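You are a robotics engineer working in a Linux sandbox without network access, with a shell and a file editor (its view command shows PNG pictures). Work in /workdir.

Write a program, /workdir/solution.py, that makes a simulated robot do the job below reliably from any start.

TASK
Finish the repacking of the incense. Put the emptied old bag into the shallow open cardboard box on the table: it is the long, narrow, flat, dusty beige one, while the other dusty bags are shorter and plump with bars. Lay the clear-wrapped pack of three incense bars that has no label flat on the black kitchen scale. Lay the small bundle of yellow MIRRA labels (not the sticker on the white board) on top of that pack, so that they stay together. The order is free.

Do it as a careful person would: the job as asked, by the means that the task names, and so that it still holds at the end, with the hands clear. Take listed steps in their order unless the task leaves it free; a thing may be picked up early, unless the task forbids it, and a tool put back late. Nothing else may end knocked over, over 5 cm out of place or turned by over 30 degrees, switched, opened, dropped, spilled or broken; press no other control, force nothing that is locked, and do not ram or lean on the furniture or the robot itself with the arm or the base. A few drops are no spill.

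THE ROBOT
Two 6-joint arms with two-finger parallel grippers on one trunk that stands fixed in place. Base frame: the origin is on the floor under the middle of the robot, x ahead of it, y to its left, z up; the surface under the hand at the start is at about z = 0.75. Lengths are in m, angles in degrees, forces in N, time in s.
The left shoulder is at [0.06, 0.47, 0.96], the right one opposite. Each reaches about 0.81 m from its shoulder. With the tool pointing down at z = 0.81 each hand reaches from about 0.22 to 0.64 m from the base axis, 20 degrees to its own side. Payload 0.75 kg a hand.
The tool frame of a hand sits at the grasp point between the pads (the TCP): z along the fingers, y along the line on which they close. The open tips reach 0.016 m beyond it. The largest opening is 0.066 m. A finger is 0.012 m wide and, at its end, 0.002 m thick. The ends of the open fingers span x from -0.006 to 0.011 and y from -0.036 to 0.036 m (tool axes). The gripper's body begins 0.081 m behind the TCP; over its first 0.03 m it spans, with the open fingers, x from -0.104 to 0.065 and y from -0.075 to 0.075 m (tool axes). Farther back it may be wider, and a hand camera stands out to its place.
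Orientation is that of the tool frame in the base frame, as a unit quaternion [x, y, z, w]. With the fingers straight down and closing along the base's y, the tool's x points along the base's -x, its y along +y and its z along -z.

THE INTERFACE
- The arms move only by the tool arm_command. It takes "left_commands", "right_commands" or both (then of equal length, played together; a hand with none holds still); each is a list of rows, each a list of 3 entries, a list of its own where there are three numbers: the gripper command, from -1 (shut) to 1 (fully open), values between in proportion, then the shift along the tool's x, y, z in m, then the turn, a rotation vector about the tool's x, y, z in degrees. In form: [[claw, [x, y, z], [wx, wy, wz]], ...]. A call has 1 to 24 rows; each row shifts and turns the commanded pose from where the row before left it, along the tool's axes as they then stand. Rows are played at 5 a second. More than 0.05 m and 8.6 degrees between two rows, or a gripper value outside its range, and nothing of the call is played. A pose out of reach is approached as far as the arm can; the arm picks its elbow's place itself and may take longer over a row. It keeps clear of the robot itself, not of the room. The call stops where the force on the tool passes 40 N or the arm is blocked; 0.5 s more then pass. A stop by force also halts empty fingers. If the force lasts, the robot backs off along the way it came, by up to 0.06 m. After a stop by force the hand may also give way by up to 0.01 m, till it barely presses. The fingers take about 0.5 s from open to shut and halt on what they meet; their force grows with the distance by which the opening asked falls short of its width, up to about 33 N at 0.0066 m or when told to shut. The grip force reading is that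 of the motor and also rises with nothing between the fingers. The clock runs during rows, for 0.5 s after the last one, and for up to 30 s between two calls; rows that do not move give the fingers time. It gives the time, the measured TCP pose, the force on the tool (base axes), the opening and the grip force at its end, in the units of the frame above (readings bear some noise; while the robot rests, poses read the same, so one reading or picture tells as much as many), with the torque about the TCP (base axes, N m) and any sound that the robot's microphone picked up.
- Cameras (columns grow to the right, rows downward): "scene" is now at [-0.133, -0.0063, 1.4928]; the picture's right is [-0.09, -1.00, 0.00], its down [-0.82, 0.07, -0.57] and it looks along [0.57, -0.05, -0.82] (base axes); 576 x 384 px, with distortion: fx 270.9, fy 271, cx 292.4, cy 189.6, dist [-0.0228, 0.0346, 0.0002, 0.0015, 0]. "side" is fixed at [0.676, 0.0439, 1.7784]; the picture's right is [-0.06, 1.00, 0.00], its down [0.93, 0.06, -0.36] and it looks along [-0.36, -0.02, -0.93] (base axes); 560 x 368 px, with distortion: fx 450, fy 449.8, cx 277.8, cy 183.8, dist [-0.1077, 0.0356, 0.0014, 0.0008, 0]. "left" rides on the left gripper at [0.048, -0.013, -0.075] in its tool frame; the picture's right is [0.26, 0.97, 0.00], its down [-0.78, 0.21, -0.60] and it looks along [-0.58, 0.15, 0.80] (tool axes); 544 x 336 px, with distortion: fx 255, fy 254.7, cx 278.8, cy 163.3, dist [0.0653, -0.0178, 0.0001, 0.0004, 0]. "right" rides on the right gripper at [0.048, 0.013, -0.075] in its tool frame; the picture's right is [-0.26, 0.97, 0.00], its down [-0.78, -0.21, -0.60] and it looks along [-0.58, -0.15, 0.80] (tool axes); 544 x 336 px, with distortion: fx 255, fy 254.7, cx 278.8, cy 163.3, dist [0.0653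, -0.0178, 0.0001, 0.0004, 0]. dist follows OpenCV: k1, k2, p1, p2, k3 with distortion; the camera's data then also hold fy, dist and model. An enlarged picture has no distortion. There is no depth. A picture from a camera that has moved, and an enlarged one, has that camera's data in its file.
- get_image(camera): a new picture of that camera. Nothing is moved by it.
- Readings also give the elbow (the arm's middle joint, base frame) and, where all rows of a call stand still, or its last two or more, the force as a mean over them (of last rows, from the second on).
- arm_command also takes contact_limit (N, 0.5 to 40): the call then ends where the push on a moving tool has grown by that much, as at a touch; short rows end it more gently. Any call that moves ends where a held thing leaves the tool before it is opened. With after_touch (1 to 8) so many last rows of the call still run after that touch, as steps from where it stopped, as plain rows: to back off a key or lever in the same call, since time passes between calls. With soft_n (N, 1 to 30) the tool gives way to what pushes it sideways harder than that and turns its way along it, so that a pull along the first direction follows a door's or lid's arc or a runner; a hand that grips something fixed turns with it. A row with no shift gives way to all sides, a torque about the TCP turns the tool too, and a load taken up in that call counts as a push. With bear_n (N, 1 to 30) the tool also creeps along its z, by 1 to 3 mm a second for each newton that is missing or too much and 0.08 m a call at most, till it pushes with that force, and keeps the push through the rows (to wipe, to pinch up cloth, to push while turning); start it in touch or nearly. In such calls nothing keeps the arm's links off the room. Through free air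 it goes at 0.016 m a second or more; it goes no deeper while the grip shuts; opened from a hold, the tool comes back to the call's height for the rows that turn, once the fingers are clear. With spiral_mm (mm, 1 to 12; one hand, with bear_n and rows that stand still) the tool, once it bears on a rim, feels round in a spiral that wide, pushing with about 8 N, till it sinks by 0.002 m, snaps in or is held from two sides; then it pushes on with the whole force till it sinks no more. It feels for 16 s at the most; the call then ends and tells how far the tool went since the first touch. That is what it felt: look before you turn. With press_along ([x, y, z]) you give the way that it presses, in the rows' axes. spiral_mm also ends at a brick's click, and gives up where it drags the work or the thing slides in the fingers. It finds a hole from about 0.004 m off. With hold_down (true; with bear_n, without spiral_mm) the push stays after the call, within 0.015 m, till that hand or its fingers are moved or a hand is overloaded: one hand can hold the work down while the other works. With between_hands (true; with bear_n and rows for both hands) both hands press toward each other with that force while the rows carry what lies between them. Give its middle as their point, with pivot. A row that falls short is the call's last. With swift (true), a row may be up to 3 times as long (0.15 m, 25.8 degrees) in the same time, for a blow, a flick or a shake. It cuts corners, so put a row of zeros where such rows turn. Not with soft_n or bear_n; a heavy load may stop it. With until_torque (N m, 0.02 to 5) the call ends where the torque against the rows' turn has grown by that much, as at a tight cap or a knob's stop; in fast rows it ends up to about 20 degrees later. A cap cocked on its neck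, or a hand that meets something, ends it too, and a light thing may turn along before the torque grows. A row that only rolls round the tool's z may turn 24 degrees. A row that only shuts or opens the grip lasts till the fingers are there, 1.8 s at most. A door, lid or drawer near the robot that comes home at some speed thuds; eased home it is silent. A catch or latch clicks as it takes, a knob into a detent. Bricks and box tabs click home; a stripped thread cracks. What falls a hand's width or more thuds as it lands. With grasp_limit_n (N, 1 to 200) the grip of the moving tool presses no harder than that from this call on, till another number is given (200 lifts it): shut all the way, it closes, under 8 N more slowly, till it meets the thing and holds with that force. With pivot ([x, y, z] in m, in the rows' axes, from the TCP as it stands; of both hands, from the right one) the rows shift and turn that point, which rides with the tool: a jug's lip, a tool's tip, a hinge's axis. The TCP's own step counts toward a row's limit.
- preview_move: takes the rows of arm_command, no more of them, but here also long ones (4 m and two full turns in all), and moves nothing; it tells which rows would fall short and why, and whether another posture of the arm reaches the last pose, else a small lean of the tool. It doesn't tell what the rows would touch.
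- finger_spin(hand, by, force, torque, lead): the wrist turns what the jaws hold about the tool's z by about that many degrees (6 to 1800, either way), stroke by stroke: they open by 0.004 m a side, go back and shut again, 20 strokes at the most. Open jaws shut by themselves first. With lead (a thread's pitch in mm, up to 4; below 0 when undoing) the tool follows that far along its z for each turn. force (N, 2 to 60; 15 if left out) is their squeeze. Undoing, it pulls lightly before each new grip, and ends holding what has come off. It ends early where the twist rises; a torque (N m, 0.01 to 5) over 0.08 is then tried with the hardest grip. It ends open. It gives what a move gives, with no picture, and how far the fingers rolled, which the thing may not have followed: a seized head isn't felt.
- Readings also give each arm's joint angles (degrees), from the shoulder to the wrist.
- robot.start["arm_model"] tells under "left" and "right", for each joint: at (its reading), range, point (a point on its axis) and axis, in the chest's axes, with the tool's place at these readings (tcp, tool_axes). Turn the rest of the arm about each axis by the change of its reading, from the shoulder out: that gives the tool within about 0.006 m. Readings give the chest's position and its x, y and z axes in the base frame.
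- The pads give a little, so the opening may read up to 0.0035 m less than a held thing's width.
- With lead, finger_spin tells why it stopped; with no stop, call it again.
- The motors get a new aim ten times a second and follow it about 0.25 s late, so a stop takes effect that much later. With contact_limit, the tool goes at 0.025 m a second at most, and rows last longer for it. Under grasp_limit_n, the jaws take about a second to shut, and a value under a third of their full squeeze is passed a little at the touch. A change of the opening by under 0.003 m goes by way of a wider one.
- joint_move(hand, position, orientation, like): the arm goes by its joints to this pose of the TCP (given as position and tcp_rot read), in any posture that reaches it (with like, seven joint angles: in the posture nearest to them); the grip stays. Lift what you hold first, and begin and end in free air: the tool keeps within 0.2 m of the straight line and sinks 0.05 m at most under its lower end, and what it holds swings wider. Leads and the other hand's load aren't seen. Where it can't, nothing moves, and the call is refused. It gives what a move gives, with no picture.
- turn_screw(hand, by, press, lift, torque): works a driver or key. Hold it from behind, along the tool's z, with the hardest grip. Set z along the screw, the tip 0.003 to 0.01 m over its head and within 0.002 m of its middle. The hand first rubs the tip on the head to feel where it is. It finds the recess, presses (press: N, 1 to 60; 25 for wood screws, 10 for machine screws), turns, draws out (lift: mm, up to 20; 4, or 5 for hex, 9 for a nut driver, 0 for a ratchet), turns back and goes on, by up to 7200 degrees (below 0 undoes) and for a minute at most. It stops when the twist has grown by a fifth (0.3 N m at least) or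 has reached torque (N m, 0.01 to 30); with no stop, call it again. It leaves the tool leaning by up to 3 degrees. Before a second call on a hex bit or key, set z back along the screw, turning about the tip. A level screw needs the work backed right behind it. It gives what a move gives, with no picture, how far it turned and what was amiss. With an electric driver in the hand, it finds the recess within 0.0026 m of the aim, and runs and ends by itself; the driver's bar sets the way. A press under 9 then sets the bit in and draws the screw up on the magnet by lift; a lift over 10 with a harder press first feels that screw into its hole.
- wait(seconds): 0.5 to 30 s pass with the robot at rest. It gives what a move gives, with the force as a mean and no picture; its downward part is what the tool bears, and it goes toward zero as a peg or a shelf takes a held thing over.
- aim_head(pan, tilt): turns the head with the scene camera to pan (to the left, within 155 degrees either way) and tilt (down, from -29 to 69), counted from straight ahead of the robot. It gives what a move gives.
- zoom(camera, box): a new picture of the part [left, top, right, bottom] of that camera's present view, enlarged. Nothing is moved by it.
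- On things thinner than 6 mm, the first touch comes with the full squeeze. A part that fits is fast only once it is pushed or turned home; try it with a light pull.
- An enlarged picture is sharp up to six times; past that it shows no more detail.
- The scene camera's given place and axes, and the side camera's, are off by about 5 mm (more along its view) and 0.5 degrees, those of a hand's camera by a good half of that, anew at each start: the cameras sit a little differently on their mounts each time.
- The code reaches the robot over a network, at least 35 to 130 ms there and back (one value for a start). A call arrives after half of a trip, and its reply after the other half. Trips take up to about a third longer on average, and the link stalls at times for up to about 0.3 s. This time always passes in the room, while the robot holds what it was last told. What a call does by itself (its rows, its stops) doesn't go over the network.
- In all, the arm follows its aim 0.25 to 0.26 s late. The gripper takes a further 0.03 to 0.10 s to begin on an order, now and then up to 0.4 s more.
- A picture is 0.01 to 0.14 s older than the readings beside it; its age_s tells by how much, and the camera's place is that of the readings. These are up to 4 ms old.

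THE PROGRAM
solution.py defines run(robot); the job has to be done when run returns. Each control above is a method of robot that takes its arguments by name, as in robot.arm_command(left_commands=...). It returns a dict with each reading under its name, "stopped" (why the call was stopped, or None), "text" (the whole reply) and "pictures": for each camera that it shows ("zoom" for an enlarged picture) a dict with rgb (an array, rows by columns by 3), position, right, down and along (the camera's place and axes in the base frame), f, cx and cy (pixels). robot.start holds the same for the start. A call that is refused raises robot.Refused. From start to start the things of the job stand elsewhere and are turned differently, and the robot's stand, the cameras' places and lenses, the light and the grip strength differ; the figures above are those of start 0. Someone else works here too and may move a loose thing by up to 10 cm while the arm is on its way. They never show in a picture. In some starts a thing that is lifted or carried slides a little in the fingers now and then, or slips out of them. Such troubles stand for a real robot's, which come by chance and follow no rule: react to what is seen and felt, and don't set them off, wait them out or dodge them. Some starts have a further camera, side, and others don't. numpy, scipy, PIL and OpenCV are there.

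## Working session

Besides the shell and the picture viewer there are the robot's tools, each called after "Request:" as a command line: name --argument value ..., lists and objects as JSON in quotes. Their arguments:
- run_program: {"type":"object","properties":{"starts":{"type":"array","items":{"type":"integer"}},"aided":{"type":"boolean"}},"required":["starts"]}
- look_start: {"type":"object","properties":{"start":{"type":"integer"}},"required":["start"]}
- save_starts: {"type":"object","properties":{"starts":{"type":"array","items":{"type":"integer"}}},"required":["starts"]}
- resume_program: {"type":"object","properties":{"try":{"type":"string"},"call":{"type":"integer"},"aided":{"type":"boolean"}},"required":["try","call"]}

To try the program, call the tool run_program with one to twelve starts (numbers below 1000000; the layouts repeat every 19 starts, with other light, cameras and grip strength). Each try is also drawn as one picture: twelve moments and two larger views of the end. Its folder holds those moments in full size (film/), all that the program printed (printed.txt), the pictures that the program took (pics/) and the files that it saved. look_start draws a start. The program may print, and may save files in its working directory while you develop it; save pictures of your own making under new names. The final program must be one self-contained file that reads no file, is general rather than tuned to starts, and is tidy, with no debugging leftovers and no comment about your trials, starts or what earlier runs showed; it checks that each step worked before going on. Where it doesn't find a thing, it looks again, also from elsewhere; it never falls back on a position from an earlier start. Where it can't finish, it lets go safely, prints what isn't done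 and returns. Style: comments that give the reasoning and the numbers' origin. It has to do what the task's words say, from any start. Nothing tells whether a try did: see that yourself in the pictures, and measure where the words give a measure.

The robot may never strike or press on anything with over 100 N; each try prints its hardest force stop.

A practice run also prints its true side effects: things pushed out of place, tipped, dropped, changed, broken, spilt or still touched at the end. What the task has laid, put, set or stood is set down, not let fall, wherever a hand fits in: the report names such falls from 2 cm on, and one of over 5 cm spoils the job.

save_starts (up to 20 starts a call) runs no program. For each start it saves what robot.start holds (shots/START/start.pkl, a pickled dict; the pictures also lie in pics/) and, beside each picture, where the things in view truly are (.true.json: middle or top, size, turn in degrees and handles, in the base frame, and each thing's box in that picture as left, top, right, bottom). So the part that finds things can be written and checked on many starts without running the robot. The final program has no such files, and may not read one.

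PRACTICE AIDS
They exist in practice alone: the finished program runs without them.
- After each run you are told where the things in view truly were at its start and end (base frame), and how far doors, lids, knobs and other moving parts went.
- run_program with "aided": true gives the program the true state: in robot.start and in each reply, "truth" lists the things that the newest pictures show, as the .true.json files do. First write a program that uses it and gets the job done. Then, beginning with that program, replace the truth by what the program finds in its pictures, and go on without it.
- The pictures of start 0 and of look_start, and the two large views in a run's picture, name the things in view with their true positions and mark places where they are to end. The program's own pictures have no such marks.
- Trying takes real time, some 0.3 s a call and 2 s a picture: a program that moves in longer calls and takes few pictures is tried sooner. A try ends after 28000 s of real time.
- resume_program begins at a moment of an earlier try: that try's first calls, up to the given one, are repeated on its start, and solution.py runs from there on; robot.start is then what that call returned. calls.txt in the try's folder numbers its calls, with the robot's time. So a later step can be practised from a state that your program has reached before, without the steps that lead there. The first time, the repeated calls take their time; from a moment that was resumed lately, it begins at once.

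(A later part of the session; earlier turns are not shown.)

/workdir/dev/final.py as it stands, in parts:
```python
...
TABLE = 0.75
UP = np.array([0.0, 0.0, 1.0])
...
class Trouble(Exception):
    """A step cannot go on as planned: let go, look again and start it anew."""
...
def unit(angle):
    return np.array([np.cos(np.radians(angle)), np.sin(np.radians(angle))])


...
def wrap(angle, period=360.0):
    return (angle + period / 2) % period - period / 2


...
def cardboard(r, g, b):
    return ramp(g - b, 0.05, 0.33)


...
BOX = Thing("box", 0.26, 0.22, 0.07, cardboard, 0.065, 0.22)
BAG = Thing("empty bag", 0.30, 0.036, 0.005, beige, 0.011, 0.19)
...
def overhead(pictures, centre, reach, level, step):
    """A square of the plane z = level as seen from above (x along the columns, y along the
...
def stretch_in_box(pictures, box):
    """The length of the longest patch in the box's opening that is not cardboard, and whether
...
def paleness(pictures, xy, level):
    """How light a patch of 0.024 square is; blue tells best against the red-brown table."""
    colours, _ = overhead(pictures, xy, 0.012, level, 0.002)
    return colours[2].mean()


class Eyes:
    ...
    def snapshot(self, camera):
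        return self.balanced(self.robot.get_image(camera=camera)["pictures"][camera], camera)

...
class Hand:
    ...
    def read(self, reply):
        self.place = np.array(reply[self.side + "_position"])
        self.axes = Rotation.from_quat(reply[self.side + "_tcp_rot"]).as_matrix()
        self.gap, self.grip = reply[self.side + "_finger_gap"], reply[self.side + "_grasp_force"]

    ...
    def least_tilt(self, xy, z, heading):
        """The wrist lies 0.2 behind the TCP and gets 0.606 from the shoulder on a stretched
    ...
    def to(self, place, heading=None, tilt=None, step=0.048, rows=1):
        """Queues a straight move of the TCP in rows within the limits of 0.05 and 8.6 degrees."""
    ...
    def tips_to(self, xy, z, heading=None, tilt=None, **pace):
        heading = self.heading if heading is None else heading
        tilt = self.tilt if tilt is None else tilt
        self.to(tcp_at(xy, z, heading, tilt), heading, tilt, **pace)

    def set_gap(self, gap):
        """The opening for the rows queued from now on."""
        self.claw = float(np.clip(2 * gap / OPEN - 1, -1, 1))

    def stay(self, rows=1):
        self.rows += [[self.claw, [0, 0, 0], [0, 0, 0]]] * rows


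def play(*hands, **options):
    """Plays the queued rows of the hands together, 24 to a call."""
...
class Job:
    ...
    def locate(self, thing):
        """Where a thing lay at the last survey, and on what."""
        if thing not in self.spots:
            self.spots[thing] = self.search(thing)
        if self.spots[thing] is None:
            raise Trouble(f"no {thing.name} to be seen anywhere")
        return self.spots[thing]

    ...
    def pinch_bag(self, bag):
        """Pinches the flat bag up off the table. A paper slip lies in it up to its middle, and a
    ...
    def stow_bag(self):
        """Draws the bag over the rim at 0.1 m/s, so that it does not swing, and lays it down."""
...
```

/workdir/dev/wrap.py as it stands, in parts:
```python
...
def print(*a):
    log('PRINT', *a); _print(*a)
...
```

```bash
cd /workdir; sed -n 1,520p dev/final.py
```

```text
"""Finishes the repacking of the incense.

The job is a loop: park both arms, survey the table with the head camera, and do the first step
that the survey shows undone (pack onto the scale, labels onto the pack, empty bag into the box).
So each step is checked by the next survey, and what has slipped or been moved is done again.
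Lengths are in m and angles in degrees, in the base frame.
"""
from collections import namedtuple

import cv2
import numpy as np
from scipy.spatial.transform import Rotation

TABLE = 0.75
UP = np.array([0.0, 0.0, 1.0])
OPEN = 0.066        # the gripper's largest opening
NOTHING = 0.0006    # shut fingers read less than this when empty
REACH_X = 0.72      # no hand gets to the table farther ahead than this
STEEPEST = 44       # leaning more, the gripper's body comes within 0.025 of the table
BAG_GAP = 0.054     # the bag is 0.04 wide, and the box stands close beside it
PINCH = 0.002       # the bag gathered into a fold is a little thicker, and is held with some 2 N
ATTEMPTS = 6        # for each step of the job

# Where a thing lies: its middle, the bearing of its long side and the height of its support.
Spot = namedtuple("Spot", "xy angle base")


class Trouble(Exception):
    """A step cannot go on as planned: let go, look again and start it anew."""


class Stopped(Trouble):
    """The robot has cut a move short."""


# ---------------------------------------------------------------- plane geometry

def unit(angle):
    return np.array([np.cos(np.radians(angle)), np.sin(np.radians(angle))])


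def bearing(vector):
    return np.degrees(np.arctan2(vector[1], vector[0]))


def wrap(angle, period=360.0):
    return (angle + period / 2) % period - period / 2


def offsets(xy, spot):
    """How far xy is from the middle of a spot, along and across it."""
    return np.abs([(xy - spot.xy) @ unit(spot.angle + turn) for turn in (0, 90)])


def covers(thing, spot, xy, margin=0.0):
    return bool(np.all(offsets(xy, spot) < np.array([thing.length, thing.width]) / 2 + margin))


# ---------------------------------------------------------------- seeing
# Colours are the logarithms of white-balanced pixel values: differences between channels are
# then free of the exposure, and g runs from 3.9 (the black scale) to 5.6 (clipped white).
# Each function below tells from 0 to 1 how much a colour looks like the thing, as against the
# dark red-brown table and the grey glare on it.

def ramp(value, zero, one):
    return np.clip((value - zero) / (one - zero), 0, 1)


def cardboard(r, g, b):
    return ramp(g - b, 0.05, 0.33)


def tan(r, g, b):
    return ramp(g - b, -0.03, 0.25) * ramp(r - g, -0.1, 0.06) * ramp(g, 4.0, 4.6)


def beige(r, g, b):
    return ramp(g - b, -0.08, 0.14) * ramp(r - g, 0.2, 0.08) * ramp(g, 4.3, 4.9)


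def black(r, g, b):
    return ramp(b - r, -0.12, 0.1) * ramp(g, 4.6, 4.1)


def yellow(r, g, b):
    """The labels are glossy: where they mirror the lamp they are white instead."""
    hue = ramp(g - b - 0.6 * np.abs(r - g), 0.12, 0.36)
    return np.maximum(hue, ramp(g, 5.25, 5.5)) * ramp(g, 4.1, 4.5)


# The sizes are those of what a camera sees (of the pack: the bars without their clear wrap).
# Marks up to "fleck" wide are overlooked: print, glints, or the pack lying on the scale.
# "least" is the score that counts as found, about half of what the thing gets in plain view.
Thing = namedtuple("Thing", "name length width height colour fleck least")
PACK = Thing("pack", 0.152, 0.044, 0.012, tan, 0.011, 0.27)
LABELS = Thing("labels", 0.048, 0.034, 0.011, yellow, 0.011, 0.27)
SCALE = Thing("scale", 0.22, 0.17, 0.018, black, 0.065, 0.22)
BOX = Thing("box", 0.26, 0.22, 0.07, cardboard, 0.065, 0.22)
BAG = Thing("empty bag", 0.30, 0.036, 0.005, beige, 0.011, 0.19)


def tones(picture):
    """Log colours; the blur and the 15 added keep the grain of dark pixels down."""
    return np.log(cv2.blur(picture["rgb"], (3, 3)) + np.float32(15))


def colour_cast(picture):
    """A camera's tint, taking a wide view to be grey on the whole, bar its darkest pixels."""
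    pixels = tones(picture).reshape(-1, 3)[::7]
    pixels = pixels[pixels[:, 1] >= min(3.6, np.median(pixels[:, 1]))]
    return np.median(pixels - pixels[:, 1:2], axis=0)


def project(picture, points):
    """Pixel columns and rows of points. Rays far outside of the view are clipped, or the lens
    model would fold them back in; its tangential terms are under a pixel and left out."""
    offset = np.asarray(points, np.float32) - np.float32(picture["position"])
    depth = np.maximum(offset @ np.float32(picture["along"]), 1e-3)
    x = np.clip(offset @ np.float32(picture["right"]) / depth, -1.7, 1.7)
    y = np.clip(offset @ np.float32(picture["down"]) / depth, -1.2, 1.2)
    k1, k2 = map(float, picture.get("dist", (0, 0))[:2])
    square = x * x + y * y
    scale = picture["f"] * (1 + k1 * square + k2 * square * square)
    return picture["cx"] + scale * x, picture["cy"] + scale * y


def overhead(pictures, centre, reach, level, step):
    """A square of the plane z = level as seen from above (x along the columns, y along the
    rows): its three colour maps, and a map of where the pictures cover it."""
    count = round(reach / step)
    ticks = np.arange(-count, count + 1) * step
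    points = np.dstack(np.broadcast_arrays(centre[0] + ticks, centre[1] + ticks[:, None], level))
    view, seen = np.zeros(points.shape, np.float32), np.zeros(points.shape[:2], np.float32)
    for picture in pictures:
        u, v = map(np.float32, project(picture, points))
        rows, columns = picture["rgb"].shape[:2]
        inside = (u > 0) & (u < columns - 1) & (v > 0) & (v < rows - 1)
        view[inside] = cv2.remap(picture["tones"], u, v, cv2.INTER_LINEAR)[inside]
        seen[inside] = 1
    return view.transpose(2, 0, 1), seen


def odd_cells(length, step):
    return 2 * round((length / step - 1) / 2) + 1


def outline_scores(layers, thing, step, span):
    """For each place within span cells of the middle: how well an upright rectangle of the
    thing's size is evenly filled with its colour and free of it in a strip along each side."""
    length, width, strip = (odd_cells(size, step) for size in (thing.length, thing.width, 0.012))
    middle = len(layers) // 2

    def means(size, dx=0, dy=0):
        rows, columns = (slice(middle + d - span, middle + d + span + 1) for d in (dy, dx))
        seen, first, second = cv2.blur(layers, size)[rows, columns].transpose(2, 0, 1)
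        return seen, first / np.maximum(seen, 1e-3), second / np.maximum(seen, 1e-3)

    share, inside, squares = means((length, width))
    strips = [means((length, strip), dy=sign * (width + strip) // 2) for sign in (-1, 1)]
    strips += [means((strip, width), dx=sign * (length + strip) // 2) for sign in (-1, 1)]
    # A hand's camera cuts off the near end of a long thing, so one strip may be out of view.
    shown = np.array([seen > 0.25 for seen, _, _ in strips])
    edges = np.where(shown, [inside - outside for _, outside, _ in strips], 0.7 * inside)
    unevenness = np.sqrt(np.maximum(squares - inside ** 2, 0))
    scores = 0.7 * edges.mean(axis=0) + 0.3 * edges.min(axis=0) - 0.5 * unevenness
    return np.where((share > 0.4) & (shown.sum(axis=0) >= 3), scores, 0)


def best_outline(pictures, thing, near, reach, angles, step):
    """The score and spot of the best fit of the thing's top within reach of a given spot."""
    size = reach + np.hypot(thing.length, thing.width) / 2 + 0.012
    colours, seen = overhead(pictures, near.xy, size, near.base + thing.height, step)
    likeness = thing.colour(*colours) * seen
    if thing is BOX:
        # Its walls widen the outline differently at rim and floor; common to both is its plan.
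        floor, _ = overhead(pictures, near.xy, size, near.base, step)
        likeness = np.minimum(likeness, thing.colour(*floor))
    disc = cv2.getStructuringElement(cv2.MORPH_ELLIPSE, (odd_cells(thing.fleck, step),) * 2)
    likeness = cv2.morphologyEx(likeness, cv2.MORPH_CLOSE, disc)
    layers = np.dstack([seen, seen * likeness, seen * likeness ** 2])
    middle, span = len(seen) // 2, round(reach / step)
    along, across = np.meshgrid(*[np.arange(-span, span + 1) * step] * 2)
    fits = []
    for angle in angles:
        turn = cv2.getRotationMatrix2D((middle, middle), float(angle), 1)
        scores = outline_scores(cv2.warpAffine(layers, turn, seen.shape), thing, step, span)
        places = near.xy + along[..., None] * unit(angle) + across[..., None] * unit(angle + 90)
        scores = cv2.GaussianBlur(np.float32(scores * (places[..., 0] < REACH_X)), (0, 0),
                                  max(0.0015 / step, 0.5))
        peak = np.unravel_index(scores.argmax(), scores.shape)
        fits.append((scores[peak], Spot(places[peak], wrap(angle, 180), near.base)))
    return max(fits, key=lambda fit: fit[0])


def fit(pictures, thing, near, reach, turn):
    """A coarse search on 4 mm cells, within reach and turn of near, and a fine one after it."""
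    pitch = {LABELS: 15, BAG: 4}.get(thing, 6)  # a turn that moves the ends by about a centimetre
    angles = near.angle + np.arange(-turn, turn + 1, pitch)
    _, spot = best_outline(pictures, thing, near, reach, angles, 0.004)
    angles = spot.angle + pitch * np.linspace(-0.75, 0.75, 7)
    step = 0.001 if thing.length < 0.2 else 0.002
    return best_outline(pictures, thing, spot, 0.008, angles, step)


def find(pictures, thing, near=None, reach=0.5):
    """The thing's spot, or None: anywhere on the table, or within reach and 30 degrees of near."""
    anywhere = Spot(np.array([0.5, 0.0]), 0.0, TABLE)
    score, spot = fit(pictures, thing, near or anywhere, reach, 30 if near else 90)
    return spot if score > thing.least else None


def pan_of(pictures, scale):
    """The weighing surface. The pale display takes up one end of the scale, 0.083 from its
    middle, which puts the middle of the free surface 0.018 toward the other end."""
    top = scale.base + SCALE.height
    angle = wrap(max(scale.angle, scale.angle + 180,
                     key=lambda angle: paleness(pictures, scale.xy - 0.083 * unit(angle), top)))
    return Spot(scale.xy + 0.018 * unit(angle), angle, top)


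def stretch_in_box(pictures, box):
    """The length of the longest patch in the box's opening that is not cardboard, and whether
    that patch is ringed by cardboard, which it is not if it lies across the rim."""
    step = 0.002
    (_, g, b), seen = overhead(pictures, box.xy, 0.2, box.base + BOX.height, step)
    ticks = (np.arange(len(seen)) - len(seen) // 2) * step
    axes = np.column_stack([unit(box.angle), unit(box.angle + 90)])
    cells = np.dstack(np.meshgrid(ticks, ticks)) @ axes
    inset = np.min(np.array([BOX.length, BOX.width]) / 2 - np.abs(cells), axis=2)
    opening = (inset > 0.012) & (seen > 0)
    if not opening.any():
        return 0.0, False
    # The bag has about half of the cardboard's excess of green over blue.
    dull = np.uint8(g - b < 0.72 * np.median((g - b)[opening]))
    _, regions = cv2.connectedComponents(cv2.morphologyEx(dull, cv2.MORPH_OPEN, np.ones((3, 3))))
    beyond = np.isin(regions, regions[inset < -0.012]) & (regions > 0)
    inside = cv2.morphologyEx(np.uint8(opening & (regions > 0)), cv2.MORPH_CLOSE, np.ones((9, 9)))
    patches, _ = cv2.findContours(inside, cv2.RETR_EXTERNAL, cv2.CHAIN_APPROX_SIMPLE)
    length = step * max((max(cv2.minAreaRect(patch)[1]) for patch in patches), default=0)
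    return length, not (beyond & (inset > 0.03)).any()


def paleness(pictures, xy, level):
    """How light a patch of 0.024 square is; blue tells best against the red-brown table."""
    colours, _ = overhead(pictures, xy, 0.012, level, 0.002)
    return colours[2].mean()


class Eyes:
    """Takes white-balanced pictures."""

    def __init__(self, robot):
        self.robot = robot
        self.casts = {name: colour_cast(picture)
                      for name, picture in robot.start["pictures"].items()}
        robot.aim_head(pan=0, tilt=50)  # at the middle of what the arms can reach
        self.head = self.snapshot("scene")

    def balanced(self, picture, camera):
        return dict(picture, tones=tones(picture) - self.casts[camera])

    def snapshot(self, camera):
        return self.balanced(self.robot.get_image(camera=camera)["pictures"][camera], camera)

    def survey(self):
        """Three enlarged head pictures side by side, with about 1.2 mm of table to a pixel."""
        size = np.array(self.head["rgb"].shape[1::-1])
        half = size * self.head["f"] / 800 / 2
        tiles = []
        for y in (0.35, 0.0, -0.35):
            middle = np.clip(project(self.head, [0.48, y, TABLE]), half, size - half)
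            box = [int(edge) for edge in (*(middle - half), *(middle + half))]
            reply = self.robot.zoom(camera="scene", box=box)
            tiles.append(self.balanced(reply["pictures"]["zoom"], "scene"))
        return tiles


# ---------------------------------------------------------------- moving
# A hand's attitude is a heading, square to the line on which the fingers close, and a tilt of
# the fingers from straight down toward that heading. Tilting brings the wrist back within reach
# and keeps both fingertips at one height.

def tool_axes(heading, tilt):
    y = np.append(unit(heading + 90), 0.0)
    z = np.append(np.sin(np.radians(tilt)) * unit(heading), -np.cos(np.radians(tilt)))
    return np.column_stack([np.cross(y, z), y, z])


def tcp_at(xy, z, heading, tilt):
    """The TCP that puts the fingertips over xy with their lowest edge at z. They end 0.016
    beyond the TCP and span 0.0025 +- 0.0085 along the tool's x."""
    axes = tool_axes(heading, tilt)
    return np.append(xy, z + 0.0085 * abs(axes[2, 0])) - 0.016 * axes[:, 2] - 0.0025 * axes[:, 0]


class Hand:
    """Queues rows for one arm, and keeps its commanded pose (aim) and its last readings."""

    def __init__(self, robot, side):
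        self.robot, self.side = robot, side
        self.sign = 1 if side == "left" else -1
        self.shoulder = np.array([0.06, 0.47 * self.sign, 0.96])
        self.parking = np.array([0.30, 0.45 * self.sign, 1.08])
        self.claw, self.rows = 1.0, []
        self.wary = False  # from a stop till the next parking
        self.read(robot.start)
        self.rebase()

    def read(self, reply):
        self.place = np.array(reply[self.side + "_position"])
        self.axes = Rotation.from_quat(reply[self.side + "_tcp_rot"]).as_matrix()
        self.gap, self.grip = reply[self.side + "_finger_gap"], reply[self.side + "_grasp_force"]

    def rebase(self):
        """Takes the measured pose as the commanded one, as the robot does after a stop."""
        self.aim, self.aim_axes = self.place.copy(), self.axes.copy()
        self.heading = wrap(bearing(self.axes[:2, 1]) - 90 + 45 * self.sign) - 45 * self.sign
        lean = self.axes[:2, 2] @ unit(self.heading)
        self.tilt = np.degrees(np.arctan2(lean, -self.axes[2, 2]))

    def radial(self, xy):
        return bearing(xy - self.shoulder[:2])

    def least_tilt(self, xy, z, heading):
        """The wrist lies 0.2 behind the TCP and gets 0.606 from the shoulder on a stretched
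        arm; 0.584 leaves the elbow bent and room for small corrections."""
        for tilt in range(70):
            wrist = tcp_at(xy, z, heading, tilt) - 0.2 * tool_axes(heading, tilt)[:, 2]
            if np.linalg.norm(wrist - self.shoulder) < 0.584:
                return tilt
        return 70

    def to(self, place, heading=None, tilt=None, step=0.048, rows=1):
        """Queues a straight move of the TCP in rows within the limits of 0.05 and 8.6 degrees."""
        heading = self.heading if heading is None else heading
        tilt = self.tilt if tilt is None else tilt
        swing = np.hypot(heading - self.heading, tilt - self.tilt)
        step = min(step, 0.012) if self.wary else step
        way = max(np.linalg.norm(place - self.aim), swing / 8 * 0.048)
        count = int(np.ceil(max(rows, way / step)))
        start, end = [*self.aim, self.heading, self.tilt], [*place, heading, tilt]
        for pose in np.linspace(start, end, count + 1)[1:]:
            change = Rotation.from_matrix(self.aim_axes.T @ tool_axes(*pose[3:]))
            turn = change.as_rotvec(degrees=True)
            turn *= 8.5 / max(np.linalg.norm(turn), 8.5)
            shift = self.aim_axes.T @ (pose[:3] - self.aim)
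            self.rows.append([self.claw, shift.tolist(), turn.tolist()])
            self.aim = pose[:3]
            self.aim_axes = self.aim_axes @ Rotation.from_rotvec(turn, degrees=True).as_matrix()
        self.heading, self.tilt = heading, tilt

    def tips_to(self, xy, z, heading=None, tilt=None, **pace):
        heading = self.heading if heading is None else heading
        tilt = self.tilt if tilt is None else tilt
        self.to(tcp_at(xy, z, heading, tilt), heading, tilt, **pace)

    def set_gap(self, gap):
        """The opening for the rows queued from now on."""
        self.claw = float(np.clip(2 * gap / OPEN - 1, -1, 1))

    def stay(self, rows=1):
        self.rows += [[self.claw, [0, 0, 0], [0, 0, 0]]] * rows


def play(*hands, **options):
    """Plays the queued rows of the hands together, 24 to a call."""
    robot = hands[0].robot
    count = max(len(hand.rows) for hand in hands)
    queues = {}
    for hand in hands:
        hand.stay(count - len(hand.rows))
        queues[hand.side + "_commands"], hand.rows = hand.rows, []
    for first in range(0, count, 24):
        try:
            part = {key: rows[first:first + 24] for key, rows in queues.items()}
            reply = robot.arm_command(**part, **options)
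            stopped = reply["stopped"]
            if not stopped and "out of reach" in reply["text"]:
                stopped = "a pose was out of reach"
        except robot.Refused as refusal:
            reply, stopped = robot.wait(seconds=0.5), str(refusal)
        for hand in hands:
            hand.read(reply)
            if stopped:
                hand.rebase()
                hand.wary = True
        if stopped:
            raise Stopped(stopped)


def insist(move, *arguments):
    """Makes a move, and takes it up again slowly from where it is stopped: the force is reckoned
    from the motors, so friction alone may stop it. The stop keeps a real push to about 40 N."""
    for spare in (3, 2, 1, 0):
        try:
            return move(*arguments)
        except Stopped:
            if not spare:
                raise


def rise(hand, height):
    """Straight up, leaning more only where the reach calls for it."""
    if hand.aim[2] < TABLE + height:
        tilt = max(hand.tilt, hand.least_tilt(hand.aim[:2], TABLE + height - 0.01, hand.heading))
        hand.to(np.append(hand.aim[:2], TABLE + height), tilt=tilt)


def park_by_joints(hand):
    """After a stop the commanded pose is known only to 0.02; this move names it outright, and
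    asks for the usual posture: elbow up, forearm not rolled, wrist bent down."""
    hand.read(hand.robot.joint_move(hand=hand.side, position=hand.parking.tolist(),
                                    orientation=[0, 1, 0, 0], like=[0, -20, 0, 100, 0, 90, 0]))
    hand.aim, hand.aim_axes, hand.heading, hand.tilt = hand.parking, tool_axes(0, 0), 0.0, 0.0
    hand.wary = False


def park(*hands):
    """Up over the box's rim, then out to the sides, clear of the head camera's view."""
    for hand in hands:
        rise(hand, 0.16)
        hand.set_gap(OPEN)
        hand.to(hand.parking, 0.0, 0.0)
    play(*hands)
    for hand in hands:
        if hand.wary:
            park_by_joints(hand)


def free_wrist(hand, turn):
    """A wrist that has come into line with the forearm gets out only by a turn, and may flip
    over in it. So the arm goes home by its joints, from high up, as that way may sink by 0.05."""
    hand.to(hand.aim, hand.heading + turn)
    rise(hand, 0.22)
    play(hand)
    park_by_joints(hand)


def hover(hand, xy, base, heading, tilt, height):
    """Comes down along the fingers to where the hand's camera has xy in view. Always from above:
    on the way up, friction leaves the arm as much as 0.025 under its aim."""
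    for above in (height + 0.04, height):
        back = xy - np.tan(np.radians(tilt)) * (above - 0.014) * unit(heading)
        lean = max(tilt, hand.least_tilt(back, base + above, heading))
        hand.tips_to(back, base + above, heading, lean)
    play(hand)


def feel_down(hand, expected):
    """Lowers the hand till it is borne, about where its TCP is expected to stop; then eases off.

    The arm's readings are up to 0.01 off in height, and friction keeps it up to 0.01 above its
    aim. So it is borne when it lags by more than that (some 8 N) and a step does not move it."""
    while hand.aim[2] > expected - 0.035:
        before = hand.place[2]
        hand.to(hand.aim - (0.005 if before < expected + 0.04 else 0.012) * UP)
        play(hand)
        if before - hand.place[2] < 0.001 and hand.place[2] - hand.aim[2] > 0.013:
            break
    hand.to(np.append(hand.aim[:2], hand.place[2] + 0.001))


def land(hand, xy, base):
    """Sets the fingertips down on a surface, allowing for the sideways lag of the move before."""
    lag = np.clip((hand.place - hand.aim)[:2], -0.005, 0.005)
    floor = tcp_at(xy - lag, base, hand.heading, hand.tilt)
    hand.to(floor + 0.022 * UP)
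    hand.to(floor - 0.009 * UP, step=0.011)
    play(hand)
    feel_down(hand, floor[2])


def lift_off(hand, height):
    """Takes the fingertips a few mm off what they rest on, so that they neither drag it nor trap
    film under them as they shut. Going up, the arm sticks and then jumps; so it comes back from
    above, where friction halts it some 7 mm over its aim."""
    level = hand.place[2] + height
    hand.to(np.append(hand.aim[:2], level + 0.035), rows=2)
    hand.stay()
    hand.to(np.append(hand.aim[:2], level - 0.007), rows=4)
    play(hand)
    if hand.place[2] > level + 0.0015:
        hand.to(hand.aim - (hand.place[2] - level) * UP)
        play(hand)
    hand.to(np.append(hand.aim[:2], hand.place[2] + 0.006))  # the middle of the friction's range


def shut(hand, narrowest, widest):
    """Shuts the fingers and checks by their gap that they hold the right thing."""
    hand.set_gap(0)
    hand.stay()
    play(hand)
    if not narrowest < hand.gap < widest:
        raise Trouble(f"the fingers closed to {hand.gap:.4f}, which is not the thing's width")


def release(hand):
    """Opens by 8 mm a side, which leaves the neighbours alone, and rises straight up. Pinched
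    film needs its whole width to spring back and come off the fingers."""
    hand.set_gap(hand.gap + 0.016 if hand.gap > 0.005 else BAG_GAP)
    hand.stay(2)
    hand.to(hand.aim + 0.045 * UP, rows=2)
    play(hand)


def put(hand, goal):
    """Carries the held thing to goal and sets it down, at the tilt at which it was picked up.

    Loaded, the arm hangs 0.02 under its aim. That leaves the thing 0.02 over the goal's surface:
    enough to clear it, and no great fall if it should slip."""
    start = hand.aim[:2] - tcp_at((0, 0), 0, hand.heading, hand.tilt)[:2]
    # Turn early, as far as the reach allows: nearer to the shoulder a leaning hand comes into
    # line with the forearm, and the wrist would have to flip over.
    via = start + (goal.xy - start) / 4
    headings = np.linspace(goal.angle, hand.heading, 5)[:-1]
    heading = next((heading for heading in headings
                    if hand.least_tilt(via, goal.base + 0.046, heading) <= hand.tilt), headings[-1])
    hand.tips_to(via, goal.base + 0.046, heading)
    hand.tips_to(goal.xy, goal.base + 0.04, goal.angle)
    rest = tcp_at(goal.xy, goal.base, hand.heading, hand.tilt)
```

```bash
cd /workdir; sed -n 520,880p dev/final.py; cat dev/wrap.py
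```

```text
    rest = tcp_at(goal.xy, goal.base, hand.heading, hand.tilt)
    hand.to(rest + 0.012 * UP, rows=2)
    play(hand)
    hand.to(rest - np.append(np.clip((hand.place - hand.aim)[:2], -0.006, 0.006), 0.006), rows=2)
    play(hand)
    feel_down(hand, rest[2])
    release(hand)


def let_go(hand):
    """After trouble: sets down what the hand may still hold, and opens it."""
    if hand.claw < -0.85:
        try:
            if hand.gap > NOTHING:
                feel_down(hand, tcp_at((0, 0), TABLE, hand.heading, hand.tilt)[2])
        finally:
            release(hand)


Grasp = namedtuple("Grasp", "cost heading tilt across")


def choose_grasp(hand, thing, spot, closing=None):
    """The most upright grasp across a side that fits between the fingers with room to spare.
    The narrow side is preferred, unless the fingers are to close along a given bearing. A
    slightly skew grasp will do, as the fingers square it."""
    radial = hand.radial(spot.xy)
    grasps = []
    for quarter in range(4):
        across = thing.length if quarter % 2 else thing.width
        off = wrap(spot.angle + 90 * quarter - radial)
        if across < OPEN - 0.01 and abs(off) < 100:
            for skew in (0, 7, 14):
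                heading = radial + off - np.sign(off) * skew
                tilt = max(hand.least_tilt(spot.xy, spot.base + z, heading) for z in (0, 0.06))
                cost = tilt + 0.05 * abs(off) + 10 * (quarter % 2) + 0.6 * skew
                if closing is not None:
                    cost += abs(wrap(heading + 90 - closing, 180))
                grasps.append(Grasp(cost, heading, tilt, across))
    return min(grasps)


def pinch_attitude(hand, xy, angle):
    """Heading and tilt for pinching the bag beside the box. Leaning over 33 degrees, the gripper's
    rail would come down on the rim; turning a little toward the shoulder's line saves tilt."""
    for skew in (0, 5, 10, 15, 20):
        heading = angle + np.clip(hand.radial(xy) - angle, -skew, skew)
        tilt = hand.least_tilt(xy, TABLE + 0.03, heading)
        if tilt <= 30:
            break
    return heading, max(tilt, 12)


# ---------------------------------------------------------------- the job

# The fingertips' way with the bag, from the box's far corner on the bag's side: distance back
# along the box and across it, height over the table, and the hand's turn, extra tilt and greatest
# tilt. A full bag may cling to the far end, 0.05 from the fingers and 0.04 wide; it must clear the
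# 0.07 wall or it drags the box. So the way rises outside of that corner, rounds it and sinks along
# the box's diagonal, the only line as long as the bag. The greatest tilt keeps the wrist bent by
# over 20 degrees as the hand nears the shoulder.
BAG_WAY = [(-0.02, -0.05, 0.09, 0, 0, 37),
           (-0.038, -0.03, 0.155, 15, 0, 37),
           (-0.032, 0.04, 0.16, 38, 0, 37),
           (0.055, 0.075, 0.15, 46, 18, 37),
           (0.105, 0.10, 0.12, 36, 18, 31),
           (0.155, 0.13, 0.085, 14, 12, 21),
           (0.21, 0.17, 0.05, -20, 0, 12)]


class Job:
    def __init__(self, robot):
        self.left, self.right = Hand(robot, "left"), Hand(robot, "right")
        self.eyes = Eyes(robot)
        self.pictures, self.spots, self.troubles = [], {}, 0
        self.left_error = None  # how far beside its readings the left hand was found, at the bag
        self.full_bag = None    # the place and paleness of the one that lies on the empty bag

    def clear_hands(self):
        """Lets go of everything and parks both arms; tells whether they got there."""
        for turn in (0, 0, 0, 25, -25):
            try:
                for hand in (self.left, self.right):
                    let_go(hand)
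                    if turn and hand.wary:
                        free_wrist(hand, turn)
                park(self.left, self.right)
                return True
            except (Trouble, self.left.robot.Refused) as trouble:
                print(f"Trouble in drawing the arms back: {trouble}")
        return False

    def survey(self):
        self.pictures, self.spots = self.eyes.survey(), {}

    def views(self):
        """The survey first; then, for what glare or an arm may hide in it, each hand's camera
        from two places high over the table."""
        yield self.pictures
        for hand in (self.right, self.left):
            pictures = []
            for y in (0.25, 0.0):
                hand.to(np.array([0.30, y * hand.sign, 1.04]), 0.0, 0.0)
                play(hand)
                pictures.append(self.eyes.snapshot(hand.side))
            park(hand)
            yield from ([picture] for picture in pictures)

    def search(self, thing):
        supports = {PACK: [SCALE], LABELS: [SCALE, PACK]}.get(thing, [])
        supports = [(support, self.locate(support)) for support in supports]
        for pictures in self.views():
            spot = find(pictures, thing)
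            if spot:
                # Seen at a slant, a raised thing seems farther off: try it on each support.
                for support, under in supports:
                    top = under.base + support.height
                    raised = find(pictures, thing, spot._replace(base=top), 0.04)
                    if raised and covers(support, under, raised.xy):
                        spot = raised
                return spot
        return None

    def locate(self, thing):
        """Where a thing lay at the last survey, and on what."""
        if thing not in self.spots:
            self.spots[thing] = self.search(thing)
        if self.spots[thing] is None:
            raise Trouble(f"no {thing.name} to be seen anywhere")
        return self.spots[thing]

    def sight(self, hand, thing, near):
        """The thing as the hand's own camera sees it. That camera shares the arm's error of up
        to 0.03, so the result is right for this hand in this posture.

        From so close, the error in height changes the thing's size: three heights are tried,
        with a bias to the nominal one. The hand's shadow pales the colours, and there is little
        to mistake the thing for, so a lower score will do than in a search of the whole table."""
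        pictures = [self.eyes.snapshot(hand.side)]
        fits = [fit(pictures, thing, near._replace(base=near.base + rise), 0.06, 30)
                for rise in (0.0, 0.008, -0.008)]
        score, spot = max(fits, key=lambda fit: fit[0] - 5 * abs(fit[1].base - near.base))
        if score < 0.6 * thing.least:
            raise Trouble(f"no {thing.name} to be seen from the hand")
        return spot._replace(base=near.base)

    def close_in(self, hand, thing, spot, heading):
        """Hovers just over the thing and follows it, until a look finds it where it was aimed."""
        for _ in range(4):
            tilt = max(hand.tilt, hand.least_tilt(spot.xy, spot.base + 0.05, heading))
            hover(hand, spot.xy, spot.base, heading, tilt, 0.028)
            seen = self.sight(hand, thing, spot)
            along, across = offsets(seen.xy, spot._replace(angle=heading))
            turn = wrap(seen.angle - spot.angle, 180)
            if along < 0.02 and across < 0.008 and abs(turn) < (12 if thing is LABELS else 7):
                return seen
            if np.hypot(along, across) > 0.04:
                break  # too far to follow this close to the table
            spot, heading = seen, heading + turn
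        raise Trouble(f"someone has moved the {thing.name}")

    def dither(self):
        """0, 1 or -1, changing after each trouble, so that the next look and grip differ."""
        return (0, 1, -1)[self.troubles % 3]

    def pick(self, hand, thing, spot):
        """Lifts a thing. Returns how far ahead of its middle the fingers hold it, and the shift
        from where the head's camera puts a place to where this hand finds it."""
        # Beside the narrow pack the fingers would sink past its top and take it along.
        on_pack = thing is LABELS and covers(PACK, self.locate(PACK), spot.xy)
        grasp = choose_grasp(hand, thing, spot, self.locate(PACK).angle if on_pack else None)
        hand.set_gap(OPEN)
        hover(hand, spot.xy, spot.base, grasp.heading, grasp.tilt, 0.085 + 0.02 * self.dither())
        far = self.sight(hand, thing, spot)
        seen = self.close_in(hand, thing, far, grasp.heading + wrap(far.angle - spot.angle, 180))
        shift = (far if thing is PACK else seen).xy - spot.xy  # close by, one end is out of view
        ahead = 0.12 * thing.length * self.dither()
        xy = seen.xy + ahead * unit(hand.heading) + 0.004 * self.dither() * unit(hand.heading + 90)
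        hand.set_gap(grasp.across + 0.024)
        insist(land, hand, xy, seen.base)
        if on_pack:
            lift_off(hand, 0.003)
        insist(shut, hand, grasp.across - 0.005, grasp.across + 0.009)  # the pack's wrap adds 0.005
        hand.to(hand.aim + 0.055 * UP, rows=2)
        play(hand)
        if hand.gap < grasp.across - 0.005:
            raise Trouble(f"the {thing.name} slipped out of the fingers")
        # A greater shift than arm and cameras can account for means that the thing was moved.
        return ahead, shift * (np.linalg.norm(shift) < 0.035)

    def hand_over(self, thing, spot):
        """If only the left hand reaches the thing, it lays it down within the right one's reach,
        on the free patch of table that is nearest to both. Tells whether it did."""
        tilts = [choose_grasp(hand, thing, spot).tilt for hand in (self.left, self.right)]
        if tilts[1] <= max(tilts[0], STEEPEST):
            return False
        others = [(other, self.locate(other)) for other in (SCALE, BOX, PACK) if other is not thing]
        bag = find(self.pictures, BAG)
        others += [(BAG, bag)] if bag else []
        places = np.mgrid[0.38:0.6:0.02, -0.2:0.2:0.02].reshape(2, -1).T
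        room = thing.length / 2 + 0.04  # for the thing and the open fingers
        free = [xy for xy in places if not any(covers(*other, xy, room) for other in others)]
        if not free:
            raise Trouble(f"there is no room to hand the {thing.name} over")
        xy = min(free, key=lambda xy: np.hypot(xy[0] - 0.06, abs(xy[1]) + 0.47))
        self.pick(self.left, thing, spot)
        put(self.left, Spot(xy, self.left.radial(xy) + 45, TABLE))  # out of the forearm's line
        return True

    def pack_is_on_scale(self):
        pan = pan_of(self.pictures, self.locate(SCALE))
        return np.linalg.norm(self.locate(PACK).xy - pan.xy) < 0.03

    def lay_pack(self):
        """The pack goes on the pan at 60 degrees to the scale's length: so it lies within the
        scale's width and points 0.03 past the tare key beside the display."""
        pack, pan = self.locate(PACK), pan_of(self.pictures, self.locate(SCALE))
        if not self.hand_over(PACK, pack):
            ahead, shift = self.pick(self.right, PACK, pack)
            radial = self.right.radial(pan.xy)
            turns = [wrap(pan.angle + turn - radial, 180) for turn in (60, -60)]
            heading = radial + min(turns, key=abs)
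            put(self.right, Spot(pan.xy + shift + ahead * unit(heading), heading, pan.base))

    def labels_are_on_pack(self):
        """Their middle must be over the inner half of the pack's width, well within its ends."""
        along, across = offsets(self.locate(LABELS).xy, self.locate(PACK))
        return along < 0.045 and across < 0.012

    def lay_labels(self):
        labels, pack, hand = self.locate(LABELS), self.locate(PACK), self.right
        top = pack.base + PACK.height
        if self.hand_over(LABELS, labels):
            return
        if covers(PACK, pack, labels.xy):
            # They only lie off its middle; over so short a way the arm's error stays the same.
            ahead, shift = self.pick(hand, LABELS, labels)
            put(hand, Spot(pack.xy + shift + ahead * unit(hand.heading), hand.heading, top))
            return
        # Held labels hide the pack from the camera. So sight it beforehand, in the posture in
        # which they will be put down.
        radial = hand.radial(pack.xy)
        heading = radial + wrap(pack.angle - radial, 180)
        hover(hand, pack.xy, top, heading, choose_grasp(hand, LABELS, labels).tilt, 0.028)
        seen = self.sight(hand, PACK, pack)
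        heading += wrap(seen.angle - heading, 180)
        hand.to(hand.aim + 0.07 * UP)
        self.pick(hand, LABELS, labels)
        put(hand, Spot(seen.xy, heading, top))

    def bag_is_in_box(self):
        """Folds and the near wall may hide nearly half of it. But if something lies on the rim,
        that must be the full bag, which begins 0.24 from the empty one's near end."""
        length, ringed = stretch_in_box(self.pictures, self.locate(BOX))
        return length > (0.17 if ringed else 0.24)

    def pinch_bag(self, bag):
        """Pinches the flat bag up off the table. A paper slip lies in it up to its middle, and a
        full bag lies on it from 0.09 ahead of there: the fingers take the bare film between."""
        hand, first = self.left, self.left_error is None
        aimed = bag.xy + (0.043 + 0.005 * self.dither()) * unit(bag.angle)
        hover(hand, aimed, TABLE, *pinch_attitude(hand, aimed, bag.angle), 0.10)
        for close in (False, True):
            try:
                seen = self.sight(hand, BAG, bag)
            except Trouble:
                # A pinch leaves creases that break up its outline; the arm's error still holds.
                if self.left_error is None:
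                    raise
                seen = bag._replace(xy=bag.xy + self.left_error)
            if np.linalg.norm(seen.xy - bag.xy) > 0.045:
                raise Trouble("someone has moved the empty bag")
            # Its far end is seen at a flat angle, which about doubles the lengthwise error.
            ahead, aside = unit(seen.angle), unit(seen.angle + 90)
            self.left_error = (((seen.xy - aimed) @ aside) * aside
                               + 0.5 * ((seen.xy - bag.xy) @ ahead) * ahead)
            if not close:
                xy = aimed + self.left_error
                hand.set_gap(BAG_GAP)
                hand.tips_to(xy, TABLE + 0.03, *pinch_attitude(hand, xy, seen.angle))
                play(hand)
        insist(land, hand, aimed + self.left_error, TABLE)
        lift_off(hand, 0.005 if first else 0.003)
        for gap in (0.006, PINCH):  # in two steps, as the fingers overshoot a long one
            hand.set_gap(gap)
            hand.stay(3)
            play(hand)
        if hand.gap > 0.005:
            raise Trouble("what the fingers hold is too thick for an empty bag")
        grip = hand.grip
        hand.to(hand.aim + 0.048 * UP, step=0.012)
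        play(hand)
        if max(grip, hand.grip) < 0.4:  # twice the noise of that reading
            raise Trouble("the fingers have missed the film")

    def stow_bag(self):
        """Draws the bag over the rim at 0.1 m/s, so that it does not swing, and lays it down."""
        hand, box = self.left, self.locate(BOX)
        if stretch_in_box(self.pictures, box)[0] > 0.08:
            raise Trouble("it lies across the rim, where a new pinch would drag the box along")
        bag = self.locate(BAG)
        axis = bag.angle + wrap(box.angle - bag.angle, 180)
        side = np.sign((box.xy - bag.xy) @ unit(axis + 90))
        back, inward = -unit(axis), side * unit(axis + 90)
        if self.full_bag is None:
            xy = bag.xy + 0.22 * unit(bag.angle) - 0.03 * inward
            self.full_bag = xy, paleness(self.pictures, xy, TABLE + 0.01)
        self.pinch_bag(bag)
        heading, tilt = hand.heading, hand.tilt
        corner = box.xy + self.left_error - 0.123 * back - 0.103 * inward
        for along, across, height, turn, dip, most in BAG_WAY:
            xy, aim = corner + along * back + across * inward, heading - side * turn
            lean = max(min(tilt + dip, most), hand.least_tilt(xy, TABLE + height, aim))
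            hand.tips_to(xy, TABLE + height, aim, lean, step=0.02)
            play(hand)
        hand.to(hand.aim - 0.02 * UP, step=0.01)
        hand.stay()
        hand.set_gap(0.03)
        hand.stay(3)
        hand.to(hand.aim + 0.11 * UP, rows=3)
        play(hand)

    def full_bag_has_moved(self):
        """Even in the lamp's glare, the bare table is a fifth darker than a bag."""
        xy, before = self.full_bag
        return paleness(self.pictures, xy, TABLE + 0.01) < before - 0.1


def holds(check):
    """A check that cannot be made, because a thing is not to be seen, has not been passed."""
    try:
        return check()
    except Trouble:
        return False


def run(robot):
    job = Job(robot)
    steps = {"laying the pack on the scale": (job.pack_is_on_scale, job.lay_pack),
             "laying the labels on the pack": (job.labels_are_on_pack, job.lay_labels),
             "putting the empty bag into the box": (job.bag_is_in_box, job.stow_bag)}
    attempts = dict.fromkeys(steps, 0)
    undone = list(steps)
    while job.clear_hands():
        job.survey()
        undone = [name for name, (check, _) in steps.items() if not holds(check)]
        name = next((name for name in undone if attempts[name] < ATTEMPTS), None)
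        if name is None:
            break
        attempts[name] += 1
        try:
            steps[name][1]()
        except Trouble as trouble:
            job.troubles += 1
            print(f"Trouble in {name}: {trouble}")
    print(f"Not done: {'; '.join(undone)}." if undone else "All three steps are done.")
    if job.full_bag and job.full_bag_has_moved():
        print("Out of place: the full bag that clung to the empty one has been dragged along.")

# ---- dev logging
import os, re, pickle
np.set_printoptions(precision=4, suppress=True, linewidth=200)
_log = open('log.txt', 'w')
def log(*a):
    _log.write(' '.join(str(x) for x in a) + '\n'); _log.flush()
_read = Hand.read
def _r(h, r):
    _read(h, r)
    if hasattr(h, 'aim') and np.linalg.norm(h.aim - [0.3, 0.45 * h.sign, 1.08]) > 1e-3 or r.get('stopped'):
        log(f"{h.side[0]} t={r['time']} p={h.place} err={((h.place-getattr(h,'aim',h.place))*1000).round(1)} h={getattr(h,'heading',0):.0f} a={getattr(h,'tilt',0):.0f} F={r[h.side+'_contact_force']} gap={h.gap} G={r[h.side+'_grasp_force']} {(r.get('stopped') or '')[:110]}")
Hand.read = _r
_find = find
def find(pictures, thing, *a, **k):
    sp = _find(pictures, thing, *a, **k)
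    log(f"   see {thing.name} n={len(pictures)}", sp and f"{sp.xy} {sp.angle:.0f} {sp.base:.3f}", ' '.join(_fits)); _fits.clear()
    return sp
_sight = Job.sight
def _s(self, hand, thing, near):
    sp = None
    try: sp = _sight(self, hand, thing, near); return sp
    finally: log(f"   sight {thing.name}", sp and f"{sp.xy} {sp.angle:.0f} {sp.base:.3f}", ' '.join(_fits)); _fits.clear()
Job.sight = _s
_fit = fit; _fits = []
def fit(*a):
    s, sp = _fit(*a); _fits.append(f"{s:.2f}"); return s, sp
_sb = stretch_in_box
def stretch_in_box(p, b):
    v = _sb(p, b); log('   stretch', round(v[0], 3), v[1]); return v
_fd = feel_down
def feel_down(h, e):
    _fd(h, e); log('   borne at', round((h.place[2] - e) * 1000, 1))
_survey = Job.survey
def _sv(self):
    _survey(self)
    rb = self.eyes.robot
    if 'truth' in rb.start:
        T = {t['name']: t for t in rb.get_image(camera='scene')['truth']}
        k, l, pan = T.get('unlabelled incense pack'), T.get('bundle of mirra labels'), T.get('kitchen scale pan')
        if k and l and pan:
            dk = 1000 * (np.array(k['centre']) - pan['top']); dl = 1000 * (np.array(l['centre']) - k['centre']); a = wrap(k['yaw'] + 90, 180)
            log('TRUE pack %d,%d,%d a%d' % (*dk, a), 'lab %d,%d,%d' % (dl[:2] @ unit(a), dl[:2] @ unit(a + 90), dl[2]))
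Job.survey = _sv
_put = put
def put(h, g):
    log('   put', g.xy, round(g.angle), 'tcp', tcp_at(g.xy, g.base, g.angle, h.tilt), 'tilt', round(h.tilt)); _put(h, g)
_print = print
def print(*a):
    log('PRINT', *a); _print(*a)
def zoom_at(robot, cam, pic, P, f):
    size = np.array(pic["rgb"].shape[1::-1]); half = size * pic["f"] / f / 2
    m = np.clip(project(pic, P), half, size - half)
    return robot.zoom(camera=cam, box=[int(e) for e in (*(m - half), *(m + half))])
_run = run
def run(robot):
    if 'scene' not in robot.start.get('pictures', {}) or 'left' not in robot.start['pictures']:
        robot.start['pictures'] = {c: robot.get_image(camera=c)['pictures'][c] for c in ('scene', 'left', 'right')}
    log('cwd', os.getcwd())
    setup(robot)
    _run(robot)
    if 'truth' in robot.start:
        robot.wait(seconds=3)
        T = {t['name']: t for t in robot.start['truth']}
        r = robot.get_image(camera='scene'); T.update({t['name']: t for t in r['truth']})
        cam = 'side' if 'side' in robot.start['pictures'] else 'scene'
        pic = robot.start['pictures']['side'] if cam == 'side' else r['pictures']['scene']
        b = T['open order box']['centre']
        z = zoom_at(robot, cam, pic, [b[0] + 0.06, b[1] - 0.03, 0.8], 900); T.update({t['name']: t for t in z['truth']})
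        pickle.dump(dict(T=T, T0=robot.start['truth'], A=z['truth'] + r['truth'], rgb=z['pictures']['zoom']['rgb'], V=VAR.get('name')), open('end.pkl', 'wb'))
VAR = {}
def setup(robot): pass
```

```bash
cd /workdir/dev; cp final.py final_v8.py; python - <<'EOF'
s = open('final.py').read()
old = s[s.index("# The fingertips' way with the bag"):s.index("class Job:")]
new = '''# The fingertips' way with the bag, from the box's far corner on the bag's side: distance back
# along the box and across it, height over the table, and the hand's turn, extra tilt and greatest
# tilt. The greatest tilt keeps the wrist bent by over 20 degrees as the hand nears the shoulder.
# A full bag may cling to the far end, 0.05 from the fingers and 0.04 wide; it must clear the
# 0.07 wall or it drags the box. So the way rises outside of that corner and rounds it.
ROUND_CORNER = [(-0.02, -0.05, 0.09, 0, 0, 37),
                (-0.038, -0.03, 0.15, 15, 0, 37),
                (-0.032, 0.04, 0.155, 38, 0, 37)]
# Here the full bag's end comes over the rim, and may catch on it.
OVER_RIM = [(0.03, 0.065, 0.15, 44, 13, 37),
            (0.055, 0.075, 0.148, 46, 18, 37),
            (0.085, 0.09, 0.135, 41, 18, 34)]
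# With that end 0.06 past the rim, the hand dives and levers the full bag level: drawn up at a
# slant, it would drag the light box and lose its bars. The way ends along the box's diagonal,
# the only line as long as the empty bag.
INTO_BOX = [(0.112, 0.103, 0.09, 36, 18, 30),
            (0.128, 0.113, 0.05, 28, 15, 26),
            (0.165, 0.138, 0.045, 10, 10, 19),
            (0.21, 0.17, 0.05, -20, 0, 12)]


'''
s = s.replace(old, new)

old = s[s.index("    def stow_bag(self):"):s.index("    def full_bag_has_moved")]
new = '''    def stow_bag(self):
        """Draws the bag over the rim at 0.1 m/s, so that it does not swing, and lays it down."""
        hand, box = self.left, self.locate(BOX)
        if stretch_in_box(self.pictures, box)[0] > 0.08:
            raise Trouble("it lies across the rim, where a new pinch would drag the box along")
        bag = self.locate(BAG)
        axis = bag.angle + wrap(box.angle - bag.angle, 180)
        side = np.sign((box.xy - bag.xy) @ unit(axis + 90))
        back, inward = -unit(axis), side * unit(axis + 90)
        if self.full_bag is None:
            xy = bag.xy + 0.22 * unit(bag.angle) - 0.03 * inward
            self.full_bag = xy, paleness(self.pictures, xy, TABLE + 0.01)
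        self.pinch_bag(bag)
        heading, tilt = hand.heading, hand.tilt
        corner = box.xy + self.left_error - 0.123 * back - 0.103 * inward

        def go(along, across, height, turn, dip, most):
            xy, aim = corner + along * back + across * inward, heading - side * turn
            lean = max(min(tilt + dip, most), hand.least_tilt(xy, TABLE + height, aim))
            hand.tips_to(xy, TABLE + height, aim, lean, step=0.02)
            play(hand)

        for station in ROUND_CORNER:
            go(*station)
        wall, higher = self.near_wall(box, back), 0.0
        for along, across, height, *attitude in OVER_RIM[:-1]:
            go(along, across, height + higher, *attitude)
            before, wall = wall, self.near_wall(box, back)
            if wall - before > 0.006:  # the box is coming along: unhook, and go on higher up
                go(along - 0.02, across, height + higher + 0.035, *attitude)
                higher += 0.015
        along, across, height, *attitude = OVER_RIM[-1]
        go(along, across, height + higher, *attitude)
        for station in INTO_BOX:
            go(*station)
        hand.to(hand.aim - 0.02 * UP, step=0.01)
        hand.stay()
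        hand.set_gap(0.03)
        hand.stay(3)
        hand.to(hand.aim + 0.11 * UP, rows=3)
        play(hand)

    def near_wall(self, box, back):
        """How far cardboard reaches into a square of 0.1 round where the box's near wall stood:
        this grows by as much as the box is dragged toward the robot, to about 0.002."""
        foot = box.xy + BOX.length / 2 * back
        colours, _ = overhead([self.eyes.snapshot("scene")], foot, 0.05, box.base, 0.002)
        return 0.1 * np.mean(cardboard(*colours) > 0.5)

'''
s = s.replace(old, new)
open('final.py','w').write(s)
EOF
python - <<'EOF'
s=open('/workdir/dev/final.py').read()
# simplify: move the last OVER_RIM station handling
old=s[s.index("        wall, higher = self.near_wall"):s.index("        hand.to(hand.aim - 0.02 * UP, step=0.01)")]
print(old)
EOF
awk 'length>100' /workdir/dev/final.py
```

```text
        wall, higher = self.near_wall(box, back), 0.0
        for along, across, height, *attitude in OVER_RIM[:-1]:
            go(along, across, height + higher, *attitude)
            before, wall = wall, self.near_wall(box, back)
            if wall - before > 0.006:  # the box is coming along: unhook, and go on higher up
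                go(along - 0.02, across, height + higher + 0.035, *attitude)
                higher += 0.015
        along, across, height, *attitude = OVER_RIM[-1]
        go(along, across, height + higher, *attitude)
        for station in INTO_BOX:
            go(*station)
```

```bash
cd /workdir/dev; python - <<'EOF'
s=open('final.py').read()
old=s[s.index("        wall, higher = self.near_wall"):s.index("        for station in INTO_BOX:")]
new='''        wall, higher = np.inf, 0.0
        for along, across, height, *attitude in OVER_RIM:
            before, wall = wall, self.near_wall(box, back)
            if wall - before > 0.006:  # the box is coming along: unhook, and go on higher up
                hand.to(hand.aim + np.append(-0.02 * back, 0.035), step=0.02)
                higher += 0.015
            go(along, across, height + higher, *attitude)
'''
s=s.replace(old,new)
open('final.py','w').write(s)
EOF
awk 'length>100' final.py; python -c "import ast;ast.parse(open('final.py').read())"; cp final.py ../solution.py; python -c "
for s in range(324,372): print(s, s%19, end=' | ')"
```

```text
324 1 | 325 2 | 326 3 | 327 4 | 328 5 | 329 6 | 330 7 | 331 8 | 332 9 | 333 10 | 334 11 | 335 12 | 336 13 | 337 14 | 338 15 | 339 16 | 340 17 | 341 18 | 342 0 | 343 1 | 344 2 | 345 3 | 346 4 | 347 5 | 348 6 | 349 7 | 350 8 | 351 9 | 352 10 | 353 11 | 354 12 | 355 13 | 356 14 | 357 15 | 358 16 | 359 17 | 360 18 | 361 0 | 362 1 | 363 2 | 364 3 | 365 4 | 366 5 | 367 6 | 368 7 | 369 8 | 370 9 | 371 10 | 
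```

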